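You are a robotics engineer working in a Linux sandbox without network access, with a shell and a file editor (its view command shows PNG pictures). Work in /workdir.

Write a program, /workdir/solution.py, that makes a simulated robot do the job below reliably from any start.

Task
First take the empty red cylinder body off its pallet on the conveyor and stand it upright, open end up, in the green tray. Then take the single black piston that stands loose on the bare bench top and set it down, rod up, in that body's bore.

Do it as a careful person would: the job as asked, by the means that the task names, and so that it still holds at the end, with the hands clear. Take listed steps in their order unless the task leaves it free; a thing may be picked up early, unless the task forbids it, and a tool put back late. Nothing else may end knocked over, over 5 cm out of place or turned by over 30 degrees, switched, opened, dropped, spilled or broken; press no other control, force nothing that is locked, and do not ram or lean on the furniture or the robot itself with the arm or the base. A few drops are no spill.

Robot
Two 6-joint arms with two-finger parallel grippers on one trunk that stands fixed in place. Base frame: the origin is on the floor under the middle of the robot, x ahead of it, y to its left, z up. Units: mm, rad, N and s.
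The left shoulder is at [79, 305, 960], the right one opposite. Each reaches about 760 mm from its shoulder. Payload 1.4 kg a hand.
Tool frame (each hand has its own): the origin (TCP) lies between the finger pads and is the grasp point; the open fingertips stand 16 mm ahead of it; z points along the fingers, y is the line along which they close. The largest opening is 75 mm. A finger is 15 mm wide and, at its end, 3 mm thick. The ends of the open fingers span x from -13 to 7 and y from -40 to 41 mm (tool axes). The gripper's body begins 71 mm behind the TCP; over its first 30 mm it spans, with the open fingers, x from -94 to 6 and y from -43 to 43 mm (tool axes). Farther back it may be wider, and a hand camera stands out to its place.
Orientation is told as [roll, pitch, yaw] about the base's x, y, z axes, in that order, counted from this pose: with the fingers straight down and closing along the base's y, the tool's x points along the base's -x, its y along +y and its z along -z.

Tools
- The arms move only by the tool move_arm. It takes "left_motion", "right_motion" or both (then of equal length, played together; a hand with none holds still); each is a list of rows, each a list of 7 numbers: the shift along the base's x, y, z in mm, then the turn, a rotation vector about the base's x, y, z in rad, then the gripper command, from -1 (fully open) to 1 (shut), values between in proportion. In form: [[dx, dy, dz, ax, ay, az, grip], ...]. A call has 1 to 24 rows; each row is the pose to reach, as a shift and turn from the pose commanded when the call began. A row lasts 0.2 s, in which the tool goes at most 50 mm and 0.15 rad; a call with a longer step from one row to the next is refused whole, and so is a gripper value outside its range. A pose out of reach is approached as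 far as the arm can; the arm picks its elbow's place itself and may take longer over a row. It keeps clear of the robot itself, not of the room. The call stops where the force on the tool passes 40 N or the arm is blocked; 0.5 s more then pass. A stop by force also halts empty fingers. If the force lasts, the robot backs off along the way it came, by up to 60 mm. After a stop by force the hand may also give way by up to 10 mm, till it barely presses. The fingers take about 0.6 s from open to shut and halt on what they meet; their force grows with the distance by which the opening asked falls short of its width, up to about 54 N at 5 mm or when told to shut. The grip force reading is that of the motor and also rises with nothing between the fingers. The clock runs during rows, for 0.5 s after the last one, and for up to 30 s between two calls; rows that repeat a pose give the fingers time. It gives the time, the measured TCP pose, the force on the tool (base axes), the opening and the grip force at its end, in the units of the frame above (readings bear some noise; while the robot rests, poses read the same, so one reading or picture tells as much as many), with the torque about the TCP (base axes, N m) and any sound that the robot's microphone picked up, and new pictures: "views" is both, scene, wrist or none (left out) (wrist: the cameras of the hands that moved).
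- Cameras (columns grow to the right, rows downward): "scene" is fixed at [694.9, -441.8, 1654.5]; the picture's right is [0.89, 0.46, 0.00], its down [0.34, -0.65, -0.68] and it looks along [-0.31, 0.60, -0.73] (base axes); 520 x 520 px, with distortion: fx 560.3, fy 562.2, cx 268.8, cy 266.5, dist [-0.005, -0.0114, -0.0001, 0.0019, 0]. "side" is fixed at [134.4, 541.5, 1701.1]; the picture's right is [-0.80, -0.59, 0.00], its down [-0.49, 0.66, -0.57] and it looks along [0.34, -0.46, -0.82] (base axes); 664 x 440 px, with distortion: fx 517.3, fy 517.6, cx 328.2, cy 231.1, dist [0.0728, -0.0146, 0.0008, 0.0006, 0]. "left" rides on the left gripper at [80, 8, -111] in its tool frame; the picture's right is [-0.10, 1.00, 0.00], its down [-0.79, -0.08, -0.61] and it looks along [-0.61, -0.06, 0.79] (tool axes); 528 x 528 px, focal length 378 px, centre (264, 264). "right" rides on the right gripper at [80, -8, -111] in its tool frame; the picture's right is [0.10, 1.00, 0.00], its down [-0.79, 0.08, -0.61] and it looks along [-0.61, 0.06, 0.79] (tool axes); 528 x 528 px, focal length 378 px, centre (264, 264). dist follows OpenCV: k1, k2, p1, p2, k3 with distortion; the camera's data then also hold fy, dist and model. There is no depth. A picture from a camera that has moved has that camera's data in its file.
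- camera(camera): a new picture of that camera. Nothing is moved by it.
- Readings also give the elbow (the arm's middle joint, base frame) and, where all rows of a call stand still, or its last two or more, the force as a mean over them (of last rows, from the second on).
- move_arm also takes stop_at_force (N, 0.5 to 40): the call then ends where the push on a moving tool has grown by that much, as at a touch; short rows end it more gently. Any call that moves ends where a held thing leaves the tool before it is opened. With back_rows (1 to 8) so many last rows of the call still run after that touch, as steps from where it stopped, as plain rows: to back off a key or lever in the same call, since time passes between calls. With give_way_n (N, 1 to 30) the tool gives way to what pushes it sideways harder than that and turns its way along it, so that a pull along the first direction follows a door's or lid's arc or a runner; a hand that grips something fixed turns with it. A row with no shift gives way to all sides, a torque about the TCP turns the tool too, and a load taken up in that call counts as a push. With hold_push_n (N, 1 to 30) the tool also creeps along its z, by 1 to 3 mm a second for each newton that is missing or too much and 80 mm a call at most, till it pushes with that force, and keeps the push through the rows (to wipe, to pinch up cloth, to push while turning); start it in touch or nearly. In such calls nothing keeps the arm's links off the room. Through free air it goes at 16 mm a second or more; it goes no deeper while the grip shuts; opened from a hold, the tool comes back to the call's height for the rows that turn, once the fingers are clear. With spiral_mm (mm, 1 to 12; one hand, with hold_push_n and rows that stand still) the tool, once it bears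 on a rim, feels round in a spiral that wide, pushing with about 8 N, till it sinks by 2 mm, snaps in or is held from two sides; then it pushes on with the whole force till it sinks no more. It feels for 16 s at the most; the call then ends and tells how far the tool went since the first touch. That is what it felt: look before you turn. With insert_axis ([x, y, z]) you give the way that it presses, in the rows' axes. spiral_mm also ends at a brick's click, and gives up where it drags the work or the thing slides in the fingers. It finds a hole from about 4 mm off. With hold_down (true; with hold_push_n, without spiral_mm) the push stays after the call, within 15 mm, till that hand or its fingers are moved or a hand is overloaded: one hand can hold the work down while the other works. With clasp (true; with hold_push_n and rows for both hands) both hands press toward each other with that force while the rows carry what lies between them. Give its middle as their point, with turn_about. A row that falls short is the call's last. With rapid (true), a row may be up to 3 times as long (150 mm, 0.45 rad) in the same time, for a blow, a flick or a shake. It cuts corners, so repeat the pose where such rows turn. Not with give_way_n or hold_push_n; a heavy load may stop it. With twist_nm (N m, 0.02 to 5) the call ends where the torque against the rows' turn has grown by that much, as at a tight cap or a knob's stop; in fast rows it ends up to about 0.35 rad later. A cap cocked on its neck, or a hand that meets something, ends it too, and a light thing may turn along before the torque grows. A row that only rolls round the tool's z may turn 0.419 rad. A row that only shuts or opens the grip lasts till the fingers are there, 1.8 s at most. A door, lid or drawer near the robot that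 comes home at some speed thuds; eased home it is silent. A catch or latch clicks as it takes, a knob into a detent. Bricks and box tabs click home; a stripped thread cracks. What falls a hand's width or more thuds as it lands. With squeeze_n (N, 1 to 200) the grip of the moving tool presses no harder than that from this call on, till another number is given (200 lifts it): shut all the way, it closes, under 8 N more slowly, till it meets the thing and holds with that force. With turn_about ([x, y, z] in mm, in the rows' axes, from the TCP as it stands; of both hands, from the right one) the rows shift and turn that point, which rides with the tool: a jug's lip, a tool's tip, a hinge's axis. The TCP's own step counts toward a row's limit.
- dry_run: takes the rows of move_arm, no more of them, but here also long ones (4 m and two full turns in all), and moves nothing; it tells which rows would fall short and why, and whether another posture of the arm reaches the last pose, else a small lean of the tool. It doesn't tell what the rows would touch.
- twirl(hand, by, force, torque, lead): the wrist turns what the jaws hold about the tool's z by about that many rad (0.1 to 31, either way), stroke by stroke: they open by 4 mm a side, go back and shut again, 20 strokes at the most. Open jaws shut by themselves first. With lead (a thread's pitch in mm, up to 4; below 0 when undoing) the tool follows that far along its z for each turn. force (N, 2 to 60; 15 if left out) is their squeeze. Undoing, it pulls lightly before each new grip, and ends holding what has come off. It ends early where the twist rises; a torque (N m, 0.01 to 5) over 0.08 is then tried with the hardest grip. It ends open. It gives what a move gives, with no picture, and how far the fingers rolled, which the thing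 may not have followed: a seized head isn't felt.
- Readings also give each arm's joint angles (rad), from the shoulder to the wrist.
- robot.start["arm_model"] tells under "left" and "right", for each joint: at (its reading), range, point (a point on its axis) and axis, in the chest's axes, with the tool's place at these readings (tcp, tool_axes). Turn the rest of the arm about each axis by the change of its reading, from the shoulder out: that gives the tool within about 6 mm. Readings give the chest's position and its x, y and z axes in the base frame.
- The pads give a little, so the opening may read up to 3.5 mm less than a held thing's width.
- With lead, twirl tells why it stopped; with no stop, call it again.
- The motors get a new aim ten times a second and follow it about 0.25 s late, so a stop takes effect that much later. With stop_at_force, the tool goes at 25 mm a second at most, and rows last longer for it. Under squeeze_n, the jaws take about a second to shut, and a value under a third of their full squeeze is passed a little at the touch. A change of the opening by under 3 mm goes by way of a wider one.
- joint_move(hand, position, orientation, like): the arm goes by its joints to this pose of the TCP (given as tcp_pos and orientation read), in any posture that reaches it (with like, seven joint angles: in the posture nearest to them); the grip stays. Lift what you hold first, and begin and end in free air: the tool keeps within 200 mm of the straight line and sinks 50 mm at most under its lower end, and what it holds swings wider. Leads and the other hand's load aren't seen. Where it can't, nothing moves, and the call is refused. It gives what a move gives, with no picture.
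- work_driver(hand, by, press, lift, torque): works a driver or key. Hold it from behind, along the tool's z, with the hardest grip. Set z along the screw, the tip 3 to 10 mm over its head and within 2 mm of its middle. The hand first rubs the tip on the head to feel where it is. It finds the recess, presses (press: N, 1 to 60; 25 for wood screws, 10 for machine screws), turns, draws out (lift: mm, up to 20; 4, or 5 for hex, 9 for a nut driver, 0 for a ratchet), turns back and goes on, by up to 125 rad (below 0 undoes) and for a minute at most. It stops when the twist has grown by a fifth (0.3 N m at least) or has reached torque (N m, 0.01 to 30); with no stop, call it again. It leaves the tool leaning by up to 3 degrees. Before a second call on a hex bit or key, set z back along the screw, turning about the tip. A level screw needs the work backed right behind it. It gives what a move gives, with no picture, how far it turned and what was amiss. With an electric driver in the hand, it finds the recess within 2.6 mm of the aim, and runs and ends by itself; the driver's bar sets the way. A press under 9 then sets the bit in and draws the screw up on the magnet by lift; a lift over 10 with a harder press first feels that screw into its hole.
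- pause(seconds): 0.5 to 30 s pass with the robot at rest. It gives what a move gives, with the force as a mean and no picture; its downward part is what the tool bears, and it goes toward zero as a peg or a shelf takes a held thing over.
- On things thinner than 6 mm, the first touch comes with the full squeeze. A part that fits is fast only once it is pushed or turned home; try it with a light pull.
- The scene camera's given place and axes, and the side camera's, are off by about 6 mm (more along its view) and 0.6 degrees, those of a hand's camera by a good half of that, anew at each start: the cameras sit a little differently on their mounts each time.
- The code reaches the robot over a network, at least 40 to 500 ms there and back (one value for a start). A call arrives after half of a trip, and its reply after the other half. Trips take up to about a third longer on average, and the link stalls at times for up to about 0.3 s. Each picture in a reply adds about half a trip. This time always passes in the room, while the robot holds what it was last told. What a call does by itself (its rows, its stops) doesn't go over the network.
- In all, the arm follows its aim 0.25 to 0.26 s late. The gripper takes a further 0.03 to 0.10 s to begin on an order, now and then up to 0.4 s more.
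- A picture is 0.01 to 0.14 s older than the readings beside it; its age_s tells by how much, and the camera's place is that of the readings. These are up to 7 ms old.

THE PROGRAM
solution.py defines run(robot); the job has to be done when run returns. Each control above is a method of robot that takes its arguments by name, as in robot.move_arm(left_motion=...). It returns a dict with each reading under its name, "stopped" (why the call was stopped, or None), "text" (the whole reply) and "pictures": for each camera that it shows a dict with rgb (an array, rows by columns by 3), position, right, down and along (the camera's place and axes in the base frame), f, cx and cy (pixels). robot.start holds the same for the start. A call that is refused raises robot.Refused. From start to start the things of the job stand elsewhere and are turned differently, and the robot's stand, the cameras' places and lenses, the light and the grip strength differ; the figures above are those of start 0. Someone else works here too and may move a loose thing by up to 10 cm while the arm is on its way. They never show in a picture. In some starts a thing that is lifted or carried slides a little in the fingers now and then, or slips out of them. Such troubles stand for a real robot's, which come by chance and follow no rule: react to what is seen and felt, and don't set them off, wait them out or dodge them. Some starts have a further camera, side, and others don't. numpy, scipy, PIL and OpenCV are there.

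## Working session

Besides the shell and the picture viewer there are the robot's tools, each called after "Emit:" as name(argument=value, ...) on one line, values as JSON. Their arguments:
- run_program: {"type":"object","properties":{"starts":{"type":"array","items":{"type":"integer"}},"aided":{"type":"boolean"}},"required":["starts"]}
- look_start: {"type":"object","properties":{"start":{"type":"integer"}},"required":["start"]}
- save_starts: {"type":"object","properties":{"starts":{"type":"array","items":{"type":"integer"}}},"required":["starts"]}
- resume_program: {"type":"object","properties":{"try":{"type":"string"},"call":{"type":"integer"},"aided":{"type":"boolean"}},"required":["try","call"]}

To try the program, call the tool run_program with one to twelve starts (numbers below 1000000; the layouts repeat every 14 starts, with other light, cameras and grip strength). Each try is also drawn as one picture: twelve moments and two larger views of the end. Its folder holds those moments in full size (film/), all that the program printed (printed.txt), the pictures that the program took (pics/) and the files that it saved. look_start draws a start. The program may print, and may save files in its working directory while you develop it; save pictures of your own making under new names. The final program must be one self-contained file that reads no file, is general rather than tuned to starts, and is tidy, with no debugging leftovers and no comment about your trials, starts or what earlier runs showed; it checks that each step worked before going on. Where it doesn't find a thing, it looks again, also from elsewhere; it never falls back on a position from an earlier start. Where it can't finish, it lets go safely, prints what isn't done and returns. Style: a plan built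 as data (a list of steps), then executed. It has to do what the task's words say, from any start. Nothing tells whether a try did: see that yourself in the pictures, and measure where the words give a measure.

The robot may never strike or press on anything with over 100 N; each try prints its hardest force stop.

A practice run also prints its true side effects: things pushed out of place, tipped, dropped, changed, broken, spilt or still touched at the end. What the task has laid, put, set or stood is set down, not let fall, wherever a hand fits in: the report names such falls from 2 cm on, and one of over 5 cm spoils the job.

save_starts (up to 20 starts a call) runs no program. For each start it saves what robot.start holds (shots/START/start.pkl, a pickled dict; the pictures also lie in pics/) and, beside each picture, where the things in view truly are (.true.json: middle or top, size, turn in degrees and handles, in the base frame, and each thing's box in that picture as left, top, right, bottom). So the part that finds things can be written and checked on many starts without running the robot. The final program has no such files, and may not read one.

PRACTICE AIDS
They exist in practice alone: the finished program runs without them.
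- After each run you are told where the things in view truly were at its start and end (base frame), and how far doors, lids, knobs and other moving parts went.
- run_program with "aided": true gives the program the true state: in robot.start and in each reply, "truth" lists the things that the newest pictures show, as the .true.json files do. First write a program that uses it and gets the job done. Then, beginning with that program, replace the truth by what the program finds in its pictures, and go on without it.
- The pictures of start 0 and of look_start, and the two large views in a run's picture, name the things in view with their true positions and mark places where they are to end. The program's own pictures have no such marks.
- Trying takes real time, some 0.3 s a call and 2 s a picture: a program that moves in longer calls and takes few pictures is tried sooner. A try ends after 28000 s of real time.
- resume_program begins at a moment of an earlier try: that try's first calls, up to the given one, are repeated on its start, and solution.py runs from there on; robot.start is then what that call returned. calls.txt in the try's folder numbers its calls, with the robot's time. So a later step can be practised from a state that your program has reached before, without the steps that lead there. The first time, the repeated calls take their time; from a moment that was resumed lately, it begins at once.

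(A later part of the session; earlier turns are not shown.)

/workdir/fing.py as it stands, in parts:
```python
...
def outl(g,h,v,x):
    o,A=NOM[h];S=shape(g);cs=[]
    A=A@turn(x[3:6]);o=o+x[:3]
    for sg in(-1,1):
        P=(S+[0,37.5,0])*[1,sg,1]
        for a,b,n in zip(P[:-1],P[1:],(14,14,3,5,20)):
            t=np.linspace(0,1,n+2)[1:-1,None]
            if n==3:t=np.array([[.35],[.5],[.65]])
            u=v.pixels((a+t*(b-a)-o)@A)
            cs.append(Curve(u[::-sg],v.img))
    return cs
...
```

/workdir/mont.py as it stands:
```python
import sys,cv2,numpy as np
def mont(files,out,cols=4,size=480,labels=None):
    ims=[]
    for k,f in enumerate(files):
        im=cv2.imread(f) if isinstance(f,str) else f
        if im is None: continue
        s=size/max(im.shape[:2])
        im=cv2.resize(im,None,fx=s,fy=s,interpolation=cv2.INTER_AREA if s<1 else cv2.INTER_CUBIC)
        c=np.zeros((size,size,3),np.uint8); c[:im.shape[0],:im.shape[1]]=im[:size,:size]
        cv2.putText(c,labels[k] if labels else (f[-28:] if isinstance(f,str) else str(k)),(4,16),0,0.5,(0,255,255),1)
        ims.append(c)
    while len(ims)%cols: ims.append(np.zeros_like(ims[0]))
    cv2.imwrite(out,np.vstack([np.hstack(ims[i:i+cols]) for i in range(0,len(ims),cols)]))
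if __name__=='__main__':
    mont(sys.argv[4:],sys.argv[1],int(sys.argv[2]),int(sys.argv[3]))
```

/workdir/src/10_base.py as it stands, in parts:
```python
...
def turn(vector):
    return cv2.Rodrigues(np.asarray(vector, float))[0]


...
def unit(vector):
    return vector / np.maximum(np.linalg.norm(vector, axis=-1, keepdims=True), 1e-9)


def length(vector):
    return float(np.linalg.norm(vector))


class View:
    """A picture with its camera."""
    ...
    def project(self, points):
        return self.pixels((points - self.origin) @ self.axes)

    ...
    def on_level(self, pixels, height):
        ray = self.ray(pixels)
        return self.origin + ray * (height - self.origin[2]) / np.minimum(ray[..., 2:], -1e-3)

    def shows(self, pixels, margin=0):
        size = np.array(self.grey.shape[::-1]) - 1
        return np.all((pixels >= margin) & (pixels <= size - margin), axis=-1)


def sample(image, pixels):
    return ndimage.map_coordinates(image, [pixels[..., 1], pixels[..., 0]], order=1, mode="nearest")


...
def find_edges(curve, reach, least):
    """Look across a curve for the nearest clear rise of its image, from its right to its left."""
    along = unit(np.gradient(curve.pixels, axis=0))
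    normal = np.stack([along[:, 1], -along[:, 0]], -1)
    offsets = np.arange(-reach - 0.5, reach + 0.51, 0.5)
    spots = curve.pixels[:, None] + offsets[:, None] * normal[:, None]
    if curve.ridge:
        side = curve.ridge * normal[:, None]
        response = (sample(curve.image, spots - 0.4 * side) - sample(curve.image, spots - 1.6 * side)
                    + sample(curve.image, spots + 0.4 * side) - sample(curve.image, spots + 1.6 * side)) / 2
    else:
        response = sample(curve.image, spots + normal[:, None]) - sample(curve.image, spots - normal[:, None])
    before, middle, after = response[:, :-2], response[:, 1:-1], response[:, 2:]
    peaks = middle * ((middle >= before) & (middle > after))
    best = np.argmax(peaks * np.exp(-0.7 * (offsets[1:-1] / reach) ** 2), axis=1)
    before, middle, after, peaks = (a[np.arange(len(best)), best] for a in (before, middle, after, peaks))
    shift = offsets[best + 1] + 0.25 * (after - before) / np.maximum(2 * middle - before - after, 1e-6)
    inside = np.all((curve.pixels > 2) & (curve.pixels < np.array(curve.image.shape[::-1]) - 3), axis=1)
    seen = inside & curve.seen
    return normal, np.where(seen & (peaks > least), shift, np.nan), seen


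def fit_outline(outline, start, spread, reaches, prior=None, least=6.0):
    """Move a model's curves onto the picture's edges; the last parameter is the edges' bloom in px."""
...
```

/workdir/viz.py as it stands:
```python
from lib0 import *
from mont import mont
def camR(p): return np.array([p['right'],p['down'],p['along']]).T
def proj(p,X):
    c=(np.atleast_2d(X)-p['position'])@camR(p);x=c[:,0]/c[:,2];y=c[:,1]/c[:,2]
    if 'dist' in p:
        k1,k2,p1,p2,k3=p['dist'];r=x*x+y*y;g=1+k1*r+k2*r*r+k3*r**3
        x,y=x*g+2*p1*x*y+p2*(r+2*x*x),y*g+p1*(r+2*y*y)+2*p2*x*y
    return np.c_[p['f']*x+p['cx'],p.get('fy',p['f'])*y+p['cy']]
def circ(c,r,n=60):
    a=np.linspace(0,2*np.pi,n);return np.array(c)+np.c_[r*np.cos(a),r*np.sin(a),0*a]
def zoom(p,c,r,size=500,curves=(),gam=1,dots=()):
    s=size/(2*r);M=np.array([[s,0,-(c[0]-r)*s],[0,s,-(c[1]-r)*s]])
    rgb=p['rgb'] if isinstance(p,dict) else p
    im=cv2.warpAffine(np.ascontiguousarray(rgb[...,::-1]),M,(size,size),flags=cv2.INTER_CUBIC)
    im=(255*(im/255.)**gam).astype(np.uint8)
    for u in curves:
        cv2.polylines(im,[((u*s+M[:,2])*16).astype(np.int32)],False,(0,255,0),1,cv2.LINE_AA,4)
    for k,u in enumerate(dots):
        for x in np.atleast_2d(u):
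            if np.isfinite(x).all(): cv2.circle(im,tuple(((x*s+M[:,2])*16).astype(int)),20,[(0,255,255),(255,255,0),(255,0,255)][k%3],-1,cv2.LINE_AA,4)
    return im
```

View /workdir/v/a.png

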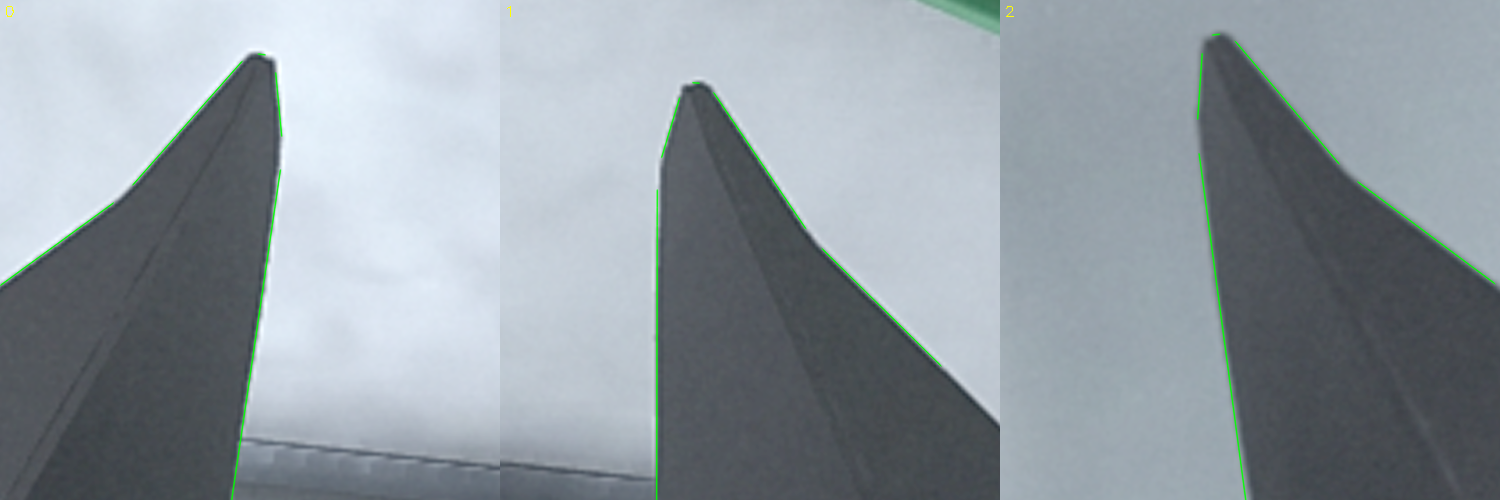

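```bash
cd /workdir && cat > src/20_shapes.py <<'E'


# The shapes of the parts, in mm.
BODY_RADIUS, BODY_HEIGHT, BODY_WALL = 20.0, 25.0, 3.0
TUBE_RADIUS, TUBE_HEIGHT = 10.7, 21.0
HEAD_RADIUS, HEAD_HEIGHT, ROD_RADIUS, PISTON_HEIGHT = 9.5, 3.0, 4.0, 23.0
TRAY_HALF, TRAY_HEIGHT, TRAY_FLOOR = np.array([60.0, 55.0]), 25.0, 3.0
FINGER_OUTLINE = np.array([[6.3, 14.7, -30.0], [6.3, 7.4, -12.7], [6.3, 2.6, 14.2],
                           [6.3, 0.0, 14.05], [-6.1, 0.0, 14.5], [-32.65, 0.0, -22.0]])

Thing = namedtuple("Thing", "foot axes support")


def leaning(lean, axes=np.eye(3)):
    return axes @ turn([lean[0], lean[1], 0.0])


class Lathe:
    """Outlines of a round thing; angle 0 faces the camera."""

    def __init__(self, view, foot, axes):
        self.view, self.foot, self.axis = view, foot, axes[:, 2]
        self.eye_height = (view.origin - foot) @ self.axis
        toward = view.origin - foot - self.eye_height * self.axis
        self.eye_range = max(length(toward), 1e-6)
        self.front = toward / self.eye_range
        self.side = np.cross(self.axis, self.front)

    def limb(self, radius):
        return np.arccos(min(radius / self.eye_range, 0.95))

    def points(self, radius, height, angle):
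        height, angle = (np.asarray(a, float)[..., None] for a in (height, angle))
        return self.foot + height * self.axis + radius * (np.cos(angle) * self.front + np.sin(angle) * self.side)

    def pixels(self, radius, height, angle):
        return self.view.project(self.points(radius, height, angle))

    def near_arc(self, radius, height, count):
        return self.pixels(radius, height, np.linspace(-0.95, 0.95, count) * self.limb(radius))

    def far_arc(self, radius, height, count):
        return self.pixels(radius, height, np.pi + np.linspace(-0.95, 0.95, count) * (np.pi - self.limb(radius)))

    def flanks(self, radius, low, high, count):
        heights = np.linspace(low, high, count)
        return [self.pixels(radius, heights, self.limb(radius)), self.pixels(radius, heights[::-1], -self.limb(radius))]

    def hull(self, radius, low, high):
        return hull(self.pixels(radius, np.repeat([low, high], 24), np.arange(48) * np.pi / 12))


def hull(pixels):
    return cv2.convexHull(np.asarray(pixels, np.float32))[:, 0].astype(float)


def outside(polygons, pixels):
    """How far each pixel lies outside the nearest of some convex polygons."""
    nearest = np.full(pixels.shape[:-1], np.inf)
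    for polygon in polygons:
        normal = unit(np.roll(polygon, -1, axis=0) - polygon)[:, ::-1] * [1, -1]
        nearest = np.minimum(nearest, np.max(pixels @ normal.T - np.sum(polygon * normal, axis=1), axis=-1))
    return nearest


def smooth(image):
    return cv2.GaussianBlur(image, (0, 0), 0.7)


def colour_mask(view, channel, ratio):
    rgb = smooth(view.rgb)
    rest = np.delete(rgb, channel, axis=2).max(axis=2)
    return rgb[..., channel] > ratio * rest + 6


def blobs(mask, least):
    """The pixels (column, row) of each connected patch, the largest first."""
    labels, _ = ndimage.label(mask)
    found = [np.argwhere(labels[box] == k + 1)[:, ::-1] + [box[1].start, box[0].start]
             for k, box in enumerate(ndimage.find_objects(labels))]
    return sorted((pixels.astype(float) for pixels in found if len(pixels) >= least), key=len, reverse=True)


def width_range(view, pixels, width):
    """The middle of an upright round thing of this width that covers these pixels."""
    rays = view.ray(hull(pixels))
    across = unit(np.cross(rays.mean(axis=0), UP))
    rising = unit(np.cross(across, rays.mean(axis=0)))
    middle = unit(rays.mean(axis=0))
    middle = unit(middle + sum(way * ((rays @ way).max() + (rays @ way).min()) / 2 for way in (across, rising)))
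    return view.origin + middle * width / (np.ptp(rays @ across) + 0.5 / view.focal[0])


def fit_body(view, foot, axes, reaches, lean=0.05, hidden=(), foot_shows=True):
    not_red = smooth(view.rgb[..., 1] - view.rgb[..., 0])
    bright = smooth(view.grey)
    dark = -bright
    ring = np.linspace(0, 2 * np.pi, 48, endpoint=False)

    def outline(x):
        body = Lathe(view, x[:3], leaning(x[3:], axes))
        far, near = body.far_arc(BODY_RADIUS, BODY_HEIGHT, 30), body.near_arc(BODY_RADIUS, BODY_HEIGHT, 24)
        tube = body.pixels(TUBE_RADIUS, TUBE_HEIGHT, ring)
        from_above = body.eye_height - BODY_HEIGHT > 0.2 * body.eye_range
        mouth = body.hull(BODY_RADIUS - BODY_WALL - 1.5, BODY_HEIGHT, BODY_HEIGHT)
        curves = [Curve(far, not_red, body.eye_height > BODY_HEIGHT),
                  Curve(near, dark if from_above else not_red, from_above or body.eye_height <= BODY_HEIGHT),
                  Curve(body.near_arc(BODY_RADIUS, 0.0, 24), not_red, foot_shows),
                  Curve(tube, bright, from_above & (outside([mouth], tube) < 0),
                        max(1.3, view.focal[0] / length(x[:3] - view.origin)))]
        curves += [Curve(flank, not_red) for flank in body.flanks(BODY_RADIUS, 8.0, BODY_HEIGHT - 1, 10)]
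        return [c._replace(seen=c.seen & (outside(hidden, c.pixels) > 3)) for c in curves]

    fit = fit_outline(outline, np.append(foot, [0, 0]), [30, 30, 30, lean, lean], reaches, least=4.0)
    return Thing(fit.x[:3], leaning(fit.x[3:], axes), fit.support)


def find_bodies(view, axes=np.eye(3), lean=0.01, hidden=(), foot_shows=False):
    found = []
    for pixels in blobs(colour_mask(view, 0, 1.5), 80)[:6]:
        foot = width_range(view, pixels, 2 * BODY_RADIUS) - axes[:, 2] * 0.55 * BODY_HEIGHT
        size = np.sqrt(len(pixels)) / 25
        found.append(fit_body(view, foot, axes, [3 * size, 2 * size, 2 + size / 2, 2, 2], lean, hidden, foot_shows))
    return sorted(found, key=lambda body: -body.support)


def tray_corners(foot, axes, height, inset=0.0):
    signs = np.array([[1, -1], [1, 1], [-1, 1], [-1, -1]])
    return foot + np.column_stack([signs * (TRAY_HALF - inset), np.full(4, height)]) @ axes.T


def fit_tray(view, foot, axes, reaches, lean, hidden=()):
    rgb = smooth(view.rgb)
    not_green = (rgb[..., 0] + rgb[..., 2]) / 2 - rgb[..., 1]
    share = np.linspace(0.1, 0.9, 20)[:, None]

    def outline(x):
        pose = axes @ turn(x[3:])
        top, bottom = tray_corners(x[:3], pose, TRAY_HEIGHT), tray_corners(x[:3], pose, 0.0)
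        curves = []
        for k, outward in enumerate([pose[:, 0], pose[:, 1], -pose[:, 0], -pose[:, 1]]):
            corners = bottom if (view.origin - top[k]) @ outward > 0 else top
            pixels = view.project(corners[k] + share * (corners[(k + 1) % 4] - corners[k]))
            curves.append(Curve(pixels, not_green, outside(hidden, pixels) > 3))
        return curves

    fit = fit_outline(outline, np.append(foot, [0, 0, 0]), [40, 40, 40, lean, lean, 0.3], reaches, least=4.0)
    return Thing(fit.x[:3], axes @ turn(fit.x[3:]), fit.support)


def overlap(first, second):
    first, second = np.float32(first), np.float32(second)
    shared = cv2.intersectConvexConvex(first, second)[0]
    return shared / max(cv2.contourArea(first) + cv2.contourArea(second) - shared, 1.0)


def find_trays(view):
    green = colour_mask(view, 1, 1.15)
    found = []
    for pixels in blobs(green, 600)[:4]:
        border, guesses = hull(pixels), []
        for yaw in np.arange(0, np.pi, np.pi / 18):
            axes, distance = turn(UP * yaw), 900.0
            for _ in range(3):
                foot = view.origin + view.ray(pixels.mean(axis=0)) * distance - UP * TRAY_HEIGHT / 2
                shape = hull(view.project(np.vstack([tray_corners(foot, axes, h) for h in (0, TRAY_HEIGHT)])))
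                distance *= np.sqrt(cv2.contourArea(np.float32(shape)) / cv2.contourArea(np.float32(border)))
            guesses.append((overlap(shape, border), yaw, foot))
        _, yaw, foot = max(guesses, key=lambda guess: guess[0])
        for quarter in (0, np.pi / 2):
            tray = fit_tray(view, foot, turn(UP * (yaw + quarter)), [12, 8, 4, 2, 2], 0.01)
            floor = hull(view.project(tray_corners(tray.foot, tray.axes, TRAY_HEIGHT, 5.0)))
            filled = np.sum(outside([floor], pixels) < 0) / max(cv2.contourArea(np.float32(floor)), 1.0)
            found.append(tray._replace(support=tray.support * min(filled, 1.0)))
    return sorted(found, key=lambda tray: -tray.support)


def piston_hulls(view, piston):
    lathe = Lathe(view, piston.foot, piston.axes)
    return [lathe.hull(HEAD_RADIUS, 0.0, HEAD_HEIGHT), lathe.hull(ROD_RADIUS, HEAD_HEIGHT, PISTON_HEIGHT)]


def piston_curves(view, foot, axes, image, hidden):
    piston = Lathe(view, foot, axes)
    head, rod = piston_hulls(view, Thing(foot, axes, 0))
    parts = [(piston.near_arc(HEAD_RADIUS, 0.0, 24), []), (piston.far_arc(HEAD_RADIUS, HEAD_HEIGHT, 24), [rod]),
             (piston.far_arc(ROD_RADIUS, PISTON_HEIGHT, 10), [head])]
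    parts += [(flank, [head]) for flank in piston.flanks(ROD_RADIUS, HEAD_HEIGHT + 3, PISTON_HEIGHT - 1, 10)]
    return [Curve(pixels, image, (outside(behind, pixels) > 1.5) & (outside(hidden, pixels) > 3))
            for pixels, behind in parts]


def fit_piston(view, foot, axes, reaches, rise, lean, hidden=()):
    bright = smooth(view.grey)
    fit = fit_outline(lambda x: piston_curves(view, x[:3], leaning(x[3:], axes), bright, hidden),
                      np.append(foot, [0, 0]), [30, 30, rise, lean, lean], reaches)
    return Thing(fit.x[:3], leaning(fit.x[3:], axes), fit.support)


def piston_likeness(view, piston, hidden=()):
    """How well the picture agrees with this dark piston alone on a plain light ground."""
    shape = piston_hulls(view, piston)
    scale = view.focal[0] / length(piston.foot - view.origin)
    steps = np.linspace(-20, 20, 33) * scale
    grid = view.project(piston.foot + 8 * piston.axes[:, 2]) + np.stack(np.meshgrid(steps, steps), -1).reshape(-1, 2)
    grid = grid[view.shows(grid) & (outside(hidden, grid) > 2) & (outside(shape, grid) < 7 * scale)]
    model, grey = np.clip(outside(shape, grid) / 2 + 0.5, 0, 1), sample(view.grey, grid)
    if np.sum(model < 0.3) < 60 or np.sum(model > 0.7) < 150:
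        return 0.0
    if np.median(grey[model < 0.3]) > 0.5 * np.median(grey[model > 0.7]):
        return 0.0
    return float(np.corrcoef(model, grey)[0, 1])


def find_pistons(view, bench, axes=np.eye(3), rise=3.0, lean=0.01, hidden=()):
    """Standing pistons at about the bench's height, the most likely first."""
    span = int(1.3 * 2 * HEAD_RADIUS * view.focal[0] / max(view.origin[2] - bench, 120.0)) * 2 + 1
    grey = smooth(view.grey)
    ground = cv2.morphologyEx(grey, cv2.MORPH_CLOSE, np.ones((span, span), np.uint8))
    found = []
    for pixels in blobs(grey < 0.45 * ground, 25):
        middle = width_range(view, pixels, 2 * HEAD_RADIUS)
        level = view.on_level(view.project(middle), bench + 8.0)
        distance = length(level - view.origin)
        area = len(pixels) * (distance / view.focal[0]) ** 2 * (unit(level - view.origin) @ view.axes[:, 2]) ** 3
        if 0.7 < length(middle - view.origin) / distance < 1.45 and 120 < area < 600:
            size = max(np.sqrt(len(pixels)) / 12, 1.0)
            piston = fit_piston(view, level - 8.0 * UP, axes, [3 * size, 2 * size, 1 + size, 2, 2], rise, lean, hidden)
            found.append(piston._replace(support=piston_likeness(view, piston, hidden)))
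    return sorted(found, key=lambda piston: -piston.support)
E
cat > t_scene.py <<'E'
import glob,json,pickle,sys,time
for f in sorted(glob.glob('src/[12]*.py')): exec(open(f).read())
np.set_printoptions(precision=0,suppress=True,linewidth=200)
E={k:[] for k in 'btp'}
for i in sorted(int(d.split('/')[1]) for d in glob.glob('shots/*')):
    s=pickle.load(open(f'shots/{i}/start.pkl','rb'))
    for c in ('scene','side'):
        if c not in s['pictures']: print(i,'no',c);continue
        T={o['name']:o for o in json.load(open(f'shots/{i}/pics/000_{c}.true.json'))['things']}
        v=View(s['pictures'][c])
        t=find_trays(v)
        R={'b':find_bodies(v),'t':t,'p':find_pistons(v,790)}
        for k,n in zip('btp',('wide-bore cylinder body','parts tray','wide piston')):
            tr=np.array(T[n]['centre'][:2]+T[n]['foot_top_z'][:1])
            d=[length(v.project(o.foot)-v.project(tr)) for o in R[k]]
            good=[o for o,x in zip(R[k],d) if x<35];bad=[o for o,x in zip(R[k],d) if x>=35]
            gs=good[0].support if good else 0;bs=bad[0].support if bad else 0
            e=good[0].foot-tr if good else np.zeros(3)
            E[k].append([gs,bs,*e])
            if gs<{'b':.6,'t':.6,'p':.9}[k] or bs>gs-.05 or length(e)>45: print(i,c,k,'%.2f %.2f'%(gs,bs),e,'box' in T[n],bad[0].foot if bad else '')
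np.set_printoptions(precision=2)
for k in E:
    a=np.array(E[k]);print(k,np.percentile(a[:,0],[0,5,50]),np.percentile(a[:,1],[50,95,100]),np.median(a[:,2:],0),a[:,2:].std(0))
E
time python3 t_scene.py
```

```text
0 scene b 0.40 0.00 [ -8.  44. -35.] True 
0 scene t 0.42 0.30 [ -30.   74. -138.] True [702. 672. -47.]
0 scene p 0.49 0.56 [ 3. -3.  0.] True [  88. -242.  790.]
0 side b 0.53 0.00 [ 22.  -8. -30.] True 
0 side t 0.07 0.00 [ 40. -41. -87.] True 
0 side p 0.00 0.46 [ 6. 12. -0.] True [662. 481. 790.]
1 scene b 0.41 0.24 [ 6. -2. 11.] True [  666. -1081.   844.]
1 scene t 0.06 0.00 [ -9. -69. -40.] True 
1 side b 0.42 0.00 [ 0. -4. -3.] True 
1 side t 0.07 0.23 [-54. -28. -77.] True [-126. -672. -481.]
2 scene b 0.52 0.00 [-57. -25. -90.] True 
2 scene t 0.16 0.11 [-36. -19. -45.] True [ 477. -332.  380.]
2 side b 0.43 0.24 [ 24.  -5. -17.] True [  682. -1016.   809.]
2 side t 0.12 0.00 [ 34. -22. -62.] True 
3 scene b 0.49 0.00 [-9. 10. -2.] True 
3 scene t 0.29 0.24 [ -90.   37. -131.] True [ 219.  146. -556.]
3 side b 0.43 0.23 [ 1. -0.  2.] True [  654. -1008.   825.]
3 side t 0.18 0.40 [-15. -37. -49.] True [ 829. -946.  -88.]
3 side p 0.00 0.69 [ 9. -6.  0.] True [  654. -1046.   790.]
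4 scene b 0.47 0.00 [ -1.  64. -41.] True 
4 scene t 0.10 0.27 [-20.  57. -71.] True [675. 443. 311.]
4 side b 0.42 0.31 [ 24.  -8. -19.] True [ 706. -978.  781.]
4 side t 0.03 0.00 [ 48. -42. -88.] True 
4 side p 0.00 0.43 [ 1. -3. -0.] True [ 206. -973.  790.]
5 scene b 0.52 0.00 [-43.  12. -99.] True 
5 scene t 0.16 0.36 [ -99.  -22. -130.] True [  16. -631. -676.]
5 scene p 0.52 0.00 [19.  2. -0.] True [639.  84. 790.]
5 side b 0.41 0.25 [-3. -1. -4.] True [ 709.    4. 1298.]
5 side t 0.11 0.00 [-28. -65. -72.] True 
6 scene b 0.39 0.00 [ 15. -24. -49.] True 
6 scene t 0.00 0.18 [  19.  -70. -112.] True [ 1138. -1196.  -139.]
6 scene p 0.00 0.76 [-32.  23.  -0.] True [ 647. -908.  790.]
6 side b 0.41 0.00 [-4.  0.  3.] True 
6 side t 0.31 0.00 [-143.   -4. -162.] True 
7 scene b 0.43 0.26 [ 16. -15. -20.] True [1244. -458.  869.]
7 scene t 0.01 0.00 [ 30. -62. -73.] True 
7 scene p 0.00 0.48 [ 6. 14. -0.] True [444. 287. 790.]
7 side b 0.44 0.00 [-7. -8. -3.] True 
7 side t 0.09 0.00 [-36. -34. -57.] True 
8 scene b 0.40 0.28 [ 60. -41. -55.] True [ 277.   67. 1389.]
8 scene t 0.03 0.00 [ 22. -59. -71.] True 
8 scene p 0.00 0.74 [-14.  -2.  -0.] True [  729. -1118.   790.]
8 side b 0.41 0.00 [-2.  4.  8.] True 
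8 side t 0.04 0.16 [-30. -21. -35.] True [ 469. -685.  270.]
9 scene b 0.61 0.00 [-76. -38. -91.] True 
9 scene t 0.41 0.00 [-56. -69. -79.] True 
9 side b 0.48 0.00 [-27.  78. -44.] True 
9 side t 0.17 0.47 [ -67.   75. -125.] True [611. 564. 321.]
9 side p 0.00 0.00 [-0. -7. -0.] True [ 489. -246.  790.]
10 scene b 0.53 0.00 [ -44.  -29. -116.] True 
10 scene t 0.20 0.00 [-26. -29. -57.] True 
10 side b 0.33 0.17 [ 22.  -9. -10.] True [ 241.  -11. 1393.]
10 side t 0.07 0.13 [ 40. -43. -62.] True [1075. -900.  332.]
11 scene b 0.62 0.00 [-75.  33. -95.] True 
11 scene t 0.10 0.00 [-47.   3. -40.] True 
11 side b 0.66 0.00 [  14.  -28. -102.] True 
11 side t 0.29 0.37 [ -45. -121. -291.] True [ 782. -538. -184.]
12 scene b 0.41 0.24 [-1.  7. -6.] True [ 628.   41. 1284.]
12 scene t 0.10 0.00 [ -23. -174. -188.] True 
12 side b 0.40 0.00 [-45.  -8. -64.] True 
12 side t 0.30 0.00 [-113.  -46. -144.] True 
13 scene b 0.66 0.25 [  14.  -49. -106.] True [ 650. -987.  831.]
13 scene t 0.12 0.44 [-13. -25. -53.] True [ 750. -757.  -94.]
13 side b 0.42 0.00 [-46.   9. -40.] True 
13 side t 0.00 0.11 [-111.  -13.  -89.] True [ 399. -665.  426.]
14 scene b 0.46 0.00 [ 25. -12. -10.] True 
14 scene t 0.07 0.00 [ 45. -46. -61.] True 
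14 scene p 0.00 0.68 [ 29. -16.   0.] True [1441. -363.  790.]
14 side b 0.45 0.00 [-20.  11. -30.] True 
14 side t 0.28 0.26 [ -67.   -1. -117.] True [559. 184. 323.]
14 side p 0.72 0.00 [ 4. -3. -0.] True [759. 161. 790.]
15 scene b 0.43 0.20 [ -2.  -8. -20.] True [  650. -1060.   808.]
15 scene t 0.04 0.38 [-24. -51. -66.] True [ 719. -925. -120.]
15 side b 0.56 0.00 [-20.   8. -40.] True 
15 side t 0.02 0.12 [-45. -11. -87.] True [ 496. -671.  478.]
16 scene b 0.44 0.22 [ -4. -17. -11.] True [ 621.   -8. 1299.]
16 scene t 0.20 0.00 [-13. -70. -76.] True 
16 side b 0.54 0.00 [-67.  -8. -92.] True 
16 side t 0.21 0.00 [-74. -30. -87.] True 
17 scene b 0.39 0.29 [-0. -1. -5.] True [ 655. -859.  874.]
17 scene t 0.03 0.03 [ -41.  -64. -110.] True [ 368. -169.  666.]
17 scene p 0.00 0.61 [ 8.  2. -0.] True [ 814. -139.  790.]
17 side b 0.49 0.00 [ -2.   9. -23.] True 
17 side t 0.21 0.00 [ -90.   15. -200.] True 
17 side p 0.71 0.00 [12. -3.  0.] True [ 320. -313.  790.]
18 scene b 0.41 0.00 [-5. 15.  7.] True 
18 scene t 0.05 0.12 [-59. -24. -75.] True [ 464. -313.  368.]
18 side b 0.42 0.00 [-16.  43. -28.] True 
18 side t 0.10 0.00 [-41.  63. -78.] True 
19 scene b 0.42 0.00 [-2. -4.  3.] True 
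19 scene t 0.14 0.20 [-33. -47. -50.] True [   55. -1420.  -901.]
19 side b 0.43 0.00 [-36.  10. -18.] True 
19 side t 0.05 0.21 [-97.   2. -36.] True [-116. -294. -166.]
20 scene b 0.44 0.30 [ 75. -40. -76.] True [  62.  166. 1509.]
20 scene t 0.00 0.00 [  68.  -86. -107.] True 
20 scene p 0.00 0.47 [-12.  -6.  -0.] True [  718. -1419.   790.]
20 side b 0.46 0.00 [-19.  -5. -56.] True 
20 side t 0.16 0.17 [-23. -17. -60.] True [ 607. -666.  436.]
21 scene b 0.37 0.00 [ 30.  76. -89.] True 
21 scene t 0.09 0.00 [  44.   47. -152.] True 
21 side b 0.48 0.28 [ 14.  -2. -23.] True [1400. -583.  761.]
21 side t 0.01 0.00 [ 40. -46. -90.] True 
22 scene b 0.41 0.00 [-6. -8. 13.] True 
22 scene t 0.46 0.00 [-154.    4. -164.] True 
22 scene p 0.62 0.00 [-10.  -3.  -0.] True [629. 144. 790.]
22 side b 0.42 0.22 [-4. -2. -6.] True [ 702. -928.  882.]
22 side t 0.02 0.19 [-50. -32. -45.] True [ 612. -647.  232.]
23 scene b 0.42 0.00 [ 4. -1. 10.] True 
23 scene t 0.68 0.00 [ -77.  -61. -107.] True 
23 scene p 0.59 0.00 [-4.  2. -0.] True [579.  98. 790.]
23 side b 0.45 0.24 [ 12. -12. -16.] True [1237. -456.  877.]
23 side t 0.10 0.00 [ 32. -66. -72.] True 
23 side p 0.00 0.48 [-11.   2.  -0.] True [659. 449. 790.]
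24 scene b 0.36 0.17 [ -7. -14. -18.] True [  679. -1891.   205.]
24 scene t 0.32 0.43 [ -50. -156. -200.] True [ 717. -746.  -61.]
24 side b 0.44 0.07 [  7.  35. -34.] True [1156.  212.  709.]
24 side t 0.14 0.35 [  -5.   79. -165.] True [817. 324. -29.]
24 side p 0.26 0.00 [-4. -2.  0.] True [ 859. -159.  790.]
25 scene b 0.52 0.00 [  2.   5. -16.] True 
25 scene t 0.12 0.00 [ -54.   14. -107.] True 
25 scene p 0.49 0.22 [  8. -10.  -0.] True [ 156. -305.  790.]
25 side b 0.61 0.00 [ -86.  -34. -104.] True 
25 side t 0.11 0.00 [-51. -28. -65.] True 
26 scene b 0.41 0.00 [20.  3. 30.] True 
26 scene t 0.35 0.03 [-43. -39. -78.] True [ 284. -751. -429.]
26 side b 0.43 0.26 [ 10. -19. -14.] True [  658. -1086.   826.]
26 side t 0.22 0.00 [   7. -134. -144.] True 
27 scene b 0.52 0.00 [ -61.   14. -110.] True 
27 scene t 0.24 0.23 [-159.  -35. -184.] True [ 135. -463. -296.]
27 side b 0.41 0.22 [ -6. -14.  -3.] True [ 630.   85. 1271.]
27 side t 0.03 0.00 [-42. -64. -51.] True 
27 side p 0.00 0.00 [13. 60.  0.] True [-143.  -90.  790.]
28 scene b 0.48 0.00 [-27.  43. -54.] True 
28 scene t 0.20 0.00 [-43.  19. -99.] True 
28 scene p 0.00 0.00 [ 9. -6. -0.] True [ 196. -281.  790.]
28 side b 0.48 0.30 [  6.  -1. -14.] True [ 377.  113. 1433.]
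28 side t 0.20 0.41 [ 33. -14. -67.] True [1572. -222. -184.]
28 side p 0.00 0.63 [-14.  12.  -0.] True [1324. -535.  790.]
29 scene b 0.52 0.00 [-36. -74. -87.] True 
29 scene t 0.00 0.19 [-45. -58. -65.] True [  325. -1329.  -199.]
29 side b 0.43 0.00 [ 2. -2.  1.] True 
29 side t 0.06 0.00 [-52.   3. -74.] True 
30 scene b 0.48 0.00 [ 35. -25. -32.] True 
30 scene t 0.06 0.00 [ 18. -44. -50.] True 
30 scene p 0.00 0.00 [ -0. -19.  -0.] True [ 642. -380.  790.]
30 side b 0.34 0.00 [-33.  -5. -45.] True 
30 side t 0.32 0.22 [-135.  -54. -162.] True [ -43. -615. -535.]
31 scene b 0.41 0.00 [-3. -5. -6.] True 
31 scene t 0.07 0.45 [-24. -69. -96.] True [ 737. -744.  -91.]
31 scene p 0.00 0.62 [ 4. -3. -0.] True [ 858. -913.  790.]
31 side b 0.43 0.00 [-34.  28. -52.] True 
31 side t 0.12 0.22 [-60.  15. -73.] True [376. -32. 411.]
31 side p 0.00 0.00 [0. 0. 0.] True [ 600. -270.  790.]
32 scene b 0.63 0.00 [ -39.   -2. -108.] True 
32 scene t 0.35 0.00 [-41. -22. -87.] True 
32 scene p 0.00 0.39 [  6. -15.  -0.] True [ 703. -128.  790.]
32 side b 0.48 0.00 [ 29. -14. -45.] True 
32 side t 0.02 0.00 [ 23. -30. -79.] True 
32 side p 0.00 0.54 [ 2. 10. -0.] True [397. 343. 790.]
33 scene b 0.39 0.00 [-38.  -1. -69.] True 
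33 scene t 0.05 0.31 [-54.  -8. -48.] True [ 162. -659. -683.]
33 scene p 0.00 0.21 [ 5.  0. -0.] True [ 742. -273.  791.]
33 side b 0.44 0.00 [ -2.  32. -41.] True 
33 side t 0.14 0.34 [ -6.  17. -44.] True [ 188.  252. -815.]
34 scene b 0.38 0.00 [-31.  -6. -76.] True 
34 scene t 0.19 0.32 [-21. -15. -52.] True [ 135. -437. -530.]
34 side b 0.43 0.29 [ 34. -30. -46.] True [ 663. -937.  811.]
34 side t 0.01 0.00 [ 19. -61. -72.] True 
34 side p 0.00 0.43 [-26.   3.  -0.] True [ 234. -982.  790.]
35 scene b 0.43 0.00 [-16. -18. -24.] True 
35 scene t 0.01 0.15 [-35. -58. -76.] True [ 337. -407.   71.]
35 side b 0.39 0.27 [0. 0. 6.] True [1234. -441.  883.]
35 side t 0.25 0.00 [  69. -223. -167.] True 
36 scene b 0.45 0.00 [-59. -29. -98.] True 
36 scene t 0.13 0.00 [-71. -36. -83.] True 
36 side b 0.43 0.00 [-10.  20. -30.] True 
36 side t 0.08 0.00 [-109.   52. -142.] True 
37 scene b 0.49 0.00 [18.  1. -9.] True 
37 scene t 0.05 0.00 [ 47. -43. -65.] True 
37 side b 0.40 0.00 [ 6. -0.  5.] True 
37 side t 0.41 0.00 [-61. -70. -98.] True 
37 side p 0.65 0.00 [-1. -5.  0.] True [398. 237. 790.]
38 scene b 0.39 0.00 [ 2.  9. 14.] True 
38 scene t 0.04 0.24 [-40. -46. -50.] True [ 587. -576.  217.]
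38 side b 0.39 0.00 [-0.  1. -5.] True 
38 side t 0.36 0.00 [-77.   1. -88.] True 
39 scene b 0.39 0.00 [-2. 11. 12.] True 
39 scene t 0.04 0.26 [-38. -33. -67.] True [  425. -1003.  -266.]
39 side b 0.34 0.00 [ -3.  54. -48.] True 
39 side t 0.01 0.00 [-36.  67. -72.] True 
39 side p 0.00 0.46 [13. -1. -0.] True [930. -80. 790.]
40 scene b 0.58 0.00 [ -40.   -5. -112.] True 
40 scene t 0.50 0.00 [ -61.  -27. -121.] True 
40 side b 0.43 0.28 [ 19.  -9. -12.] True [ 279.  -15. 1426.]
40 side t 0.31 0.00 [  78. -104. -169.] True 
41 scene b 0.52 0.11 [ -40.  -22. -106.] True [ 522. -426. -447.]
41 scene t 0.21 0.29 [-47. -17. -51.] True [ 340. -698. -360.]
41 side b 0.58 0.00 [ 19.  24. -46.] True 
41 side t 0.27 0.00 [   1.   23. -128.] True 
42 scene b 0.43 0.00 [  1.  40. -46.] True 
42 scene t 0.37 0.10 [  3.  44. -87.] True [855. 452. 264.]
42 scene p 0.33 0.39 [ -3. -16.   0.] True [ 339. -108.  790.]
42 side b 0.65 0.00 [ -46.  -36. -112.] True 
42 side t 0.12 0.00 [ -37.  -57. -103.] True 
43 scene b 0.44 0.00 [14.  2. -2.] True 
43 scene t 0.07 0.00 [-29.  22. -67.] True 
43 side b 0.48 0.22 [  1. -16. -17.] True [ 745. -127. 1310.]
43 side t 0.14 0.21 [-29. -45. -64.] True [ 604. -860.   42.]
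44 scene b 0.39 0.23 [4. 2. 8.] True [ 659.   -5. 1310.]
44 scene t 0.09 0.10 [-21. -57. -74.] True [ 749. -927.   17.]
44 side b 0.41 0.00 [-28.  22. -36.] True 
44 side t 0.01 0.17 [-73.  23. -87.] True [484. -78. 594.]
45 scene b 0.32 0.00 [ -4. -14. -25.] True 
45 scene t 0.25 0.12 [-125. -127. -168.] True [ 562. -378.  431.]
45 scene p 0.64 0.00 [12. -8. -0.] True [249. 242. 790.]
45 side b 0.38 0.00 [-40.  20. -36.] True 
45 side t 0.44 0.32 [-242.   -1. -210.] True [ -52. -780.  -72.]
45 side p 0.00 0.58 [0. 0. 0.] True [516. 524. 790.]
46 scene b 0.43 0.00 [-1. -6.  7.] True 
46 scene t 0.05 0.24 [-63. -57. -88.] True [ 368. -509.  152.]
46 side b 0.38 0.00 [ -8.  93. -57.] True 
46 side t 0.00 0.00 [ -32.  116. -105.] True 
47 scene b 0.64 0.00 [ -37.   40. -116.] True 
47 scene t 0.38 0.00 [ -82.    7. -105.] True 
47 scene p 0.61 0.41 [-11.   7.   0.] True [-94. 727. 790.]
47 side b 0.46 0.00 [ -0. -13. -13.] True 
47 side t 0.10 0.00 [-26. -61. -89.] True 
48 scene b 0.39 0.00 [-7.  8. -5.] True 
48 scene t 0.23 0.22 [-158.   -1. -163.] True [ 73.  32. -74.]
48 side b 0.41 0.24 [-1. -1. -8.] True [ 639. -842.  846.]
48 side t 0.06 0.00 [ -6. -62. -63.] True 
48 side p 0.00 0.39 [0. 0. 0.] True [381. 215. 790.]
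49 scene b 0.46 0.00 [-15.   1.  -7.] True 
49 scene t 0.09 0.21 [-28. -19. -57.] True [ 149. -244. -595.]
49 side b 0.48 0.22 [ 47. -21. -50.] True [ 496.  129. 1337.]
49 side t 0.00 0.00 [  71.  -82. -110.] True 
49 side p 0.00 0.54 [-9. -6. -0.] True [755.  82. 790.]
50 scene b 0.41 0.21 [ 61. -71. -81.] True [  738. -1140.   784.]
50 scene t 0.07 0.00 [ 43. -96. -65.] True 
50 side b 0.65 0.00 [ -51.   33. -126.] True 
50 side t 0.10 0.00 [-124.  -10. -159.] True 
51 scene b 0.49 0.21 [ 33. -16. -50.] True [1300. -492.  828.]
51 scene t 0.02 0.00 [  52.  -56. -111.] True 
51 side b 0.42 0.00 [ 5. -6. -6.] True 
51 side t 0.21 0.00 [-18. -31. -68.] True 
52 scene b 0.54 0.00 [-81.  25. -84.] True 
52 scene t 0.50 0.34 [-73.  -4. -60.] True [-133. -256. -373.]
52 side b 0.54 0.00 [ 17.  10. -52.] True 
52 side t 0.20 0.00 [   4.    1. -121.] True 
53 scene b 0.41 0.00 [-34.   0. -16.] True 
53 scene t 0.01 0.09 [-85. -18. -53.] True [ 194. -224.  453.]
53 scene p 0.00 0.00 [13.  2. -0.] True [680. 321. 790.]
53 side b 0.39 0.00 [-2.  2. -2.] True 
53 side t 0.09 0.08 [ -8.  -2. -36.] True [ 593. -602.  505.]
54 scene b 0.54 0.00 [-72.  -1. -95.] True 
54 scene t 0.23 0.00 [-93. -29. -90.] True 
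54 side b 0.43 0.00 [ 37. -33. -58.] True 
54 side t 0.13 0.00 [-2. 20.  5.] True 
54 side p 0.00 0.00 [-14.   2.  -0.] True [ 524. -663.  790.]
55 scene b 0.40 0.00 [-31. -33. -57.] True 
55 scene t 0.25 0.29 [-145. -128. -171.] True [ 489. -482.  298.]
55 side b 0.43 0.24 [ -2. -10.   1.] True [  654. -1029.   828.]
55 side t 0.17 0.18 [ -0. -64. -64.] True [ 741. -332.  607.]
55 side p 0.48 0.43 [-6. -4. -0.] True [1185. -433.  790.]
56 scene b 0.40 0.00 [-28.  40. -53.] True 
56 scene t 0.15 0.00 [ -43.   22. -100.] True 
56 scene p 0.67 0.00 [11.  0.  0.] True [131.  88. 790.]
56 side b 0.46 0.00 [  2.  -9. -10.] True 
56 side t 0.14 0.00 [  3. -50. -70.] True 
57 scene b 0.42 0.00 [ 3. 10.  6.] True 
57 scene t 0.05 0.24 [-47. -12. -67.] True [  39. -584. -279.]
57 side b 0.00 0.38 [0. 0. 0.] True [1130. -137.  611.]
57 side t 0.00 0.00 [0. 0. 0.] True 
58 scene b 0.40 0.19 [ -3.   1. -13.] True [ 638. -907.  860.]
58 scene t 0.04 0.21 [-25. -43. -73.] True [ 732. -960. -126.]
58 side b 0.47 0.00 [ -4.   3. -10.] True 
58 side t 0.24 0.00 [ -99.   17. -137.] True 
59 scene b 0.42 0.00 [ 6. -6.  9.] True 
59 scene t 0.28 0.00 [-45.  -4. -38.] True 
59 scene p 0.75 0.00 [-4. -3.  0.] True [248. 289. 790.]
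59 side b 0.57 0.25 [ 27. -91. -82.] True [ 613.  102. 1259.]
59 side t 0.15 0.00 [ -27. -161. -130.] True 
59 side p 0.00 0.00 [ 11. -10.   0.] True [ 605. -319.  790.]
b [0.   0.37 0.43] [0.   0.28 0.38] [ -2.24  -1.52 -24.72] [29.36 27.12 37.97]
t [0.   0.   0.12] [0.   0.38 0.47] [-35.79 -29.71 -78.71] [54.28 51.77 46.48]
p [0.   0.   0.96] [0.   0.71 0.76] [ 0.14 -1.05  0.  ] [9.35 9.98 0.07]
real	0m47.158s
user	0m47.030s
sys	0m0.225s
```

```bash
cd /workdir && sed -i 's/normal = np.stack(\[along\[:, 1\], -along\[:, 0\]\], -1)/normal = np.stack([-along[:, 1], along[:, 0]], -1)/; s/from its right to its left/from its left to its right/' src/10_base.py && sed -i 's/u\[::-sg\]/u[::sg]/' fing.py && python3 t_scene.py > o.txt; wc -l o.txt; tail -3 o.txt; for k in b t p; do grep " $k " o.txt | head -12; done
```

```text
55 o.txt
b [0.   0.79 0.91] [0.   0.64 0.71] [0.24 0.03 2.38] [ 7.97  9.29 11.48]
t [0.   0.67 0.94] [0.   0.66 0.87] [ -6.67  -8.33 -19.67] [31.8  29.59 37.16]
p [0.   0.86 0.98] [0.63 0.82 0.92] [-0.1  -1.48 -0.46] [7.67 7.72 0.19]
20 scene b 0.86 0.30 [ 30. -18. -36.] True [  41.  202. 1529.]
21 scene b 0.80 0.00 [ 14.  33. -46.] True 
46 side b 0.83 0.00 [ -7.  41. -27.] True 
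50 scene b 0.84 0.54 [ 27. -41. -35.] True [  746. -1142.   777.]
57 side b 0.00 0.30 [0. 0. 0.] True [1129. -127.  621.]
0 side t 0.79 0.00 [ 30. -31. -53.] True 
1 side t 0.93 0.53 [-29. -13. -37.] True [-164. -648. -500.]
10 scene t 0.65 0.00 [ -97.  -64. -148.] True 
10 side t 0.72 0.32 [ 61. -65. -98.] True [1056. -981.  309.]
12 scene t 0.64 0.00 [ -20. -154. -153.] True 
13 side t 0.74 0.56 [-219.  -40. -168.] True [ 343. -734.  392.]
14 scene t 0.68 0.00 [ 39. -31. -19.] True 
15 side t 0.99 0.71 [-29.  -4. -44.] True [ 415. -799.  290.]
18 scene t 0.80 0.32 [-59. -25. -61.] True [ 468. -291.  392.]
18 side t 0.86 0.00 [-33.  38. -42.] True 
19 side t 0.97 0.87 [-64.  -3. -37.] True [-125. -256. -106.]
20 scene t 0.99 0.00 [ 30. -41. -47.] True 
0 scene p 0.87 0.66 [-1.  0. -0.] True [-532.  946.  790.]
0 side p 0.89 0.77 [ 3.  4. -0.] True [1606.   56.  790.]
6 scene p 0.96 0.92 [-19.  -2.  -0.] True [ 650. -913.  790.]
14 scene p 0.89 0.69 [ 18. -14.  -1.] True [1278. -481.  790.]
14 side p 0.86 0.69 [-1. -5. -0.] True [-260. -489.  790.]
28 side p 0.86 0.82 [-11.   3.  -0.] True [1551. -676.  790.]
31 side p 0.00 0.55 [0. 0. 0.] True [231. 467. 790.]
42 scene p 0.85 0.00 [ -8. -11.  -0.] True [143. -67. 790.]
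45 side p 0.00 0.68 [0. 0. 0.] True [ 707. -205.  789.]
48 side p 0.00 0.84 [0. 0. 0.] True [  724. -1175.   790.]
55 side p 0.87 0.76 [ -7. -11.  -0.] True [  720. -1336.   790.]
56 scene p 0.87 0.41 [ 6. -3. -0.] True [199. 271. 790.]
```

```bash
cd /workdir && cat > dev.py <<'E'
import glob,json,pickle,sys,time
from viz import *
for f in sorted(glob.glob('src/[1-8]*.py')): exec(compile(open(f).read(),f,'exec'))
def start(i): return pickle.load(open(f'shots/{i}/start.pkl','rb'))
def log(n): return pickle.load(open(glob.glob(f'runs/{n:03d}_*/log.pkl')[0],'rb'))
def showfit(v,r,size=500,gam=.8):
    a,b=fit_outline.last[:2]
    return zoom(v.rgb.astype(np.uint8),(a.max(0)+a.min(0))/2,r,size,dots=[a,b],gam=gam)
E
cat > a5.py <<'E'
from dev import *
ims=[]
v=View(log(3)[9]['rep']['pictures']['right'])
t=find_trays(v)[0];t=fit_tray(v,t.foot,t.axes,[8,4,4,2],.1);print(t,fit_outline.last[2]);ims.append(showfit(v,180,700))
for i,c in((15,'side'),(10,'scene')):
    v=View(start(i)['pictures'][c]);t=find_trays(v)[0];t=fit_tray(v,t.foot,t.axes,[2],.01);print(t.foot,fit_outline.last[2]);ims.append(showfit(v,60,700))
mont(ims,'v/a.png',3,600)
E
python3 a5.py
```

```text
Thing(foot=array([1266.78,   82.24,  646.17]), axes=array([[ 0.98, -0.19, -0.03],
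       [ 0.19,  0.98, -0.05],
       [ 0.03,  0.04,  1.  ]]), support=np.float64(1.0)) 0.00207277378076479
[ 337.17 -169.04  750.23] 0.046557882511183965
[ 343.46 -135.48  636.18] -0.009090814572915985
```

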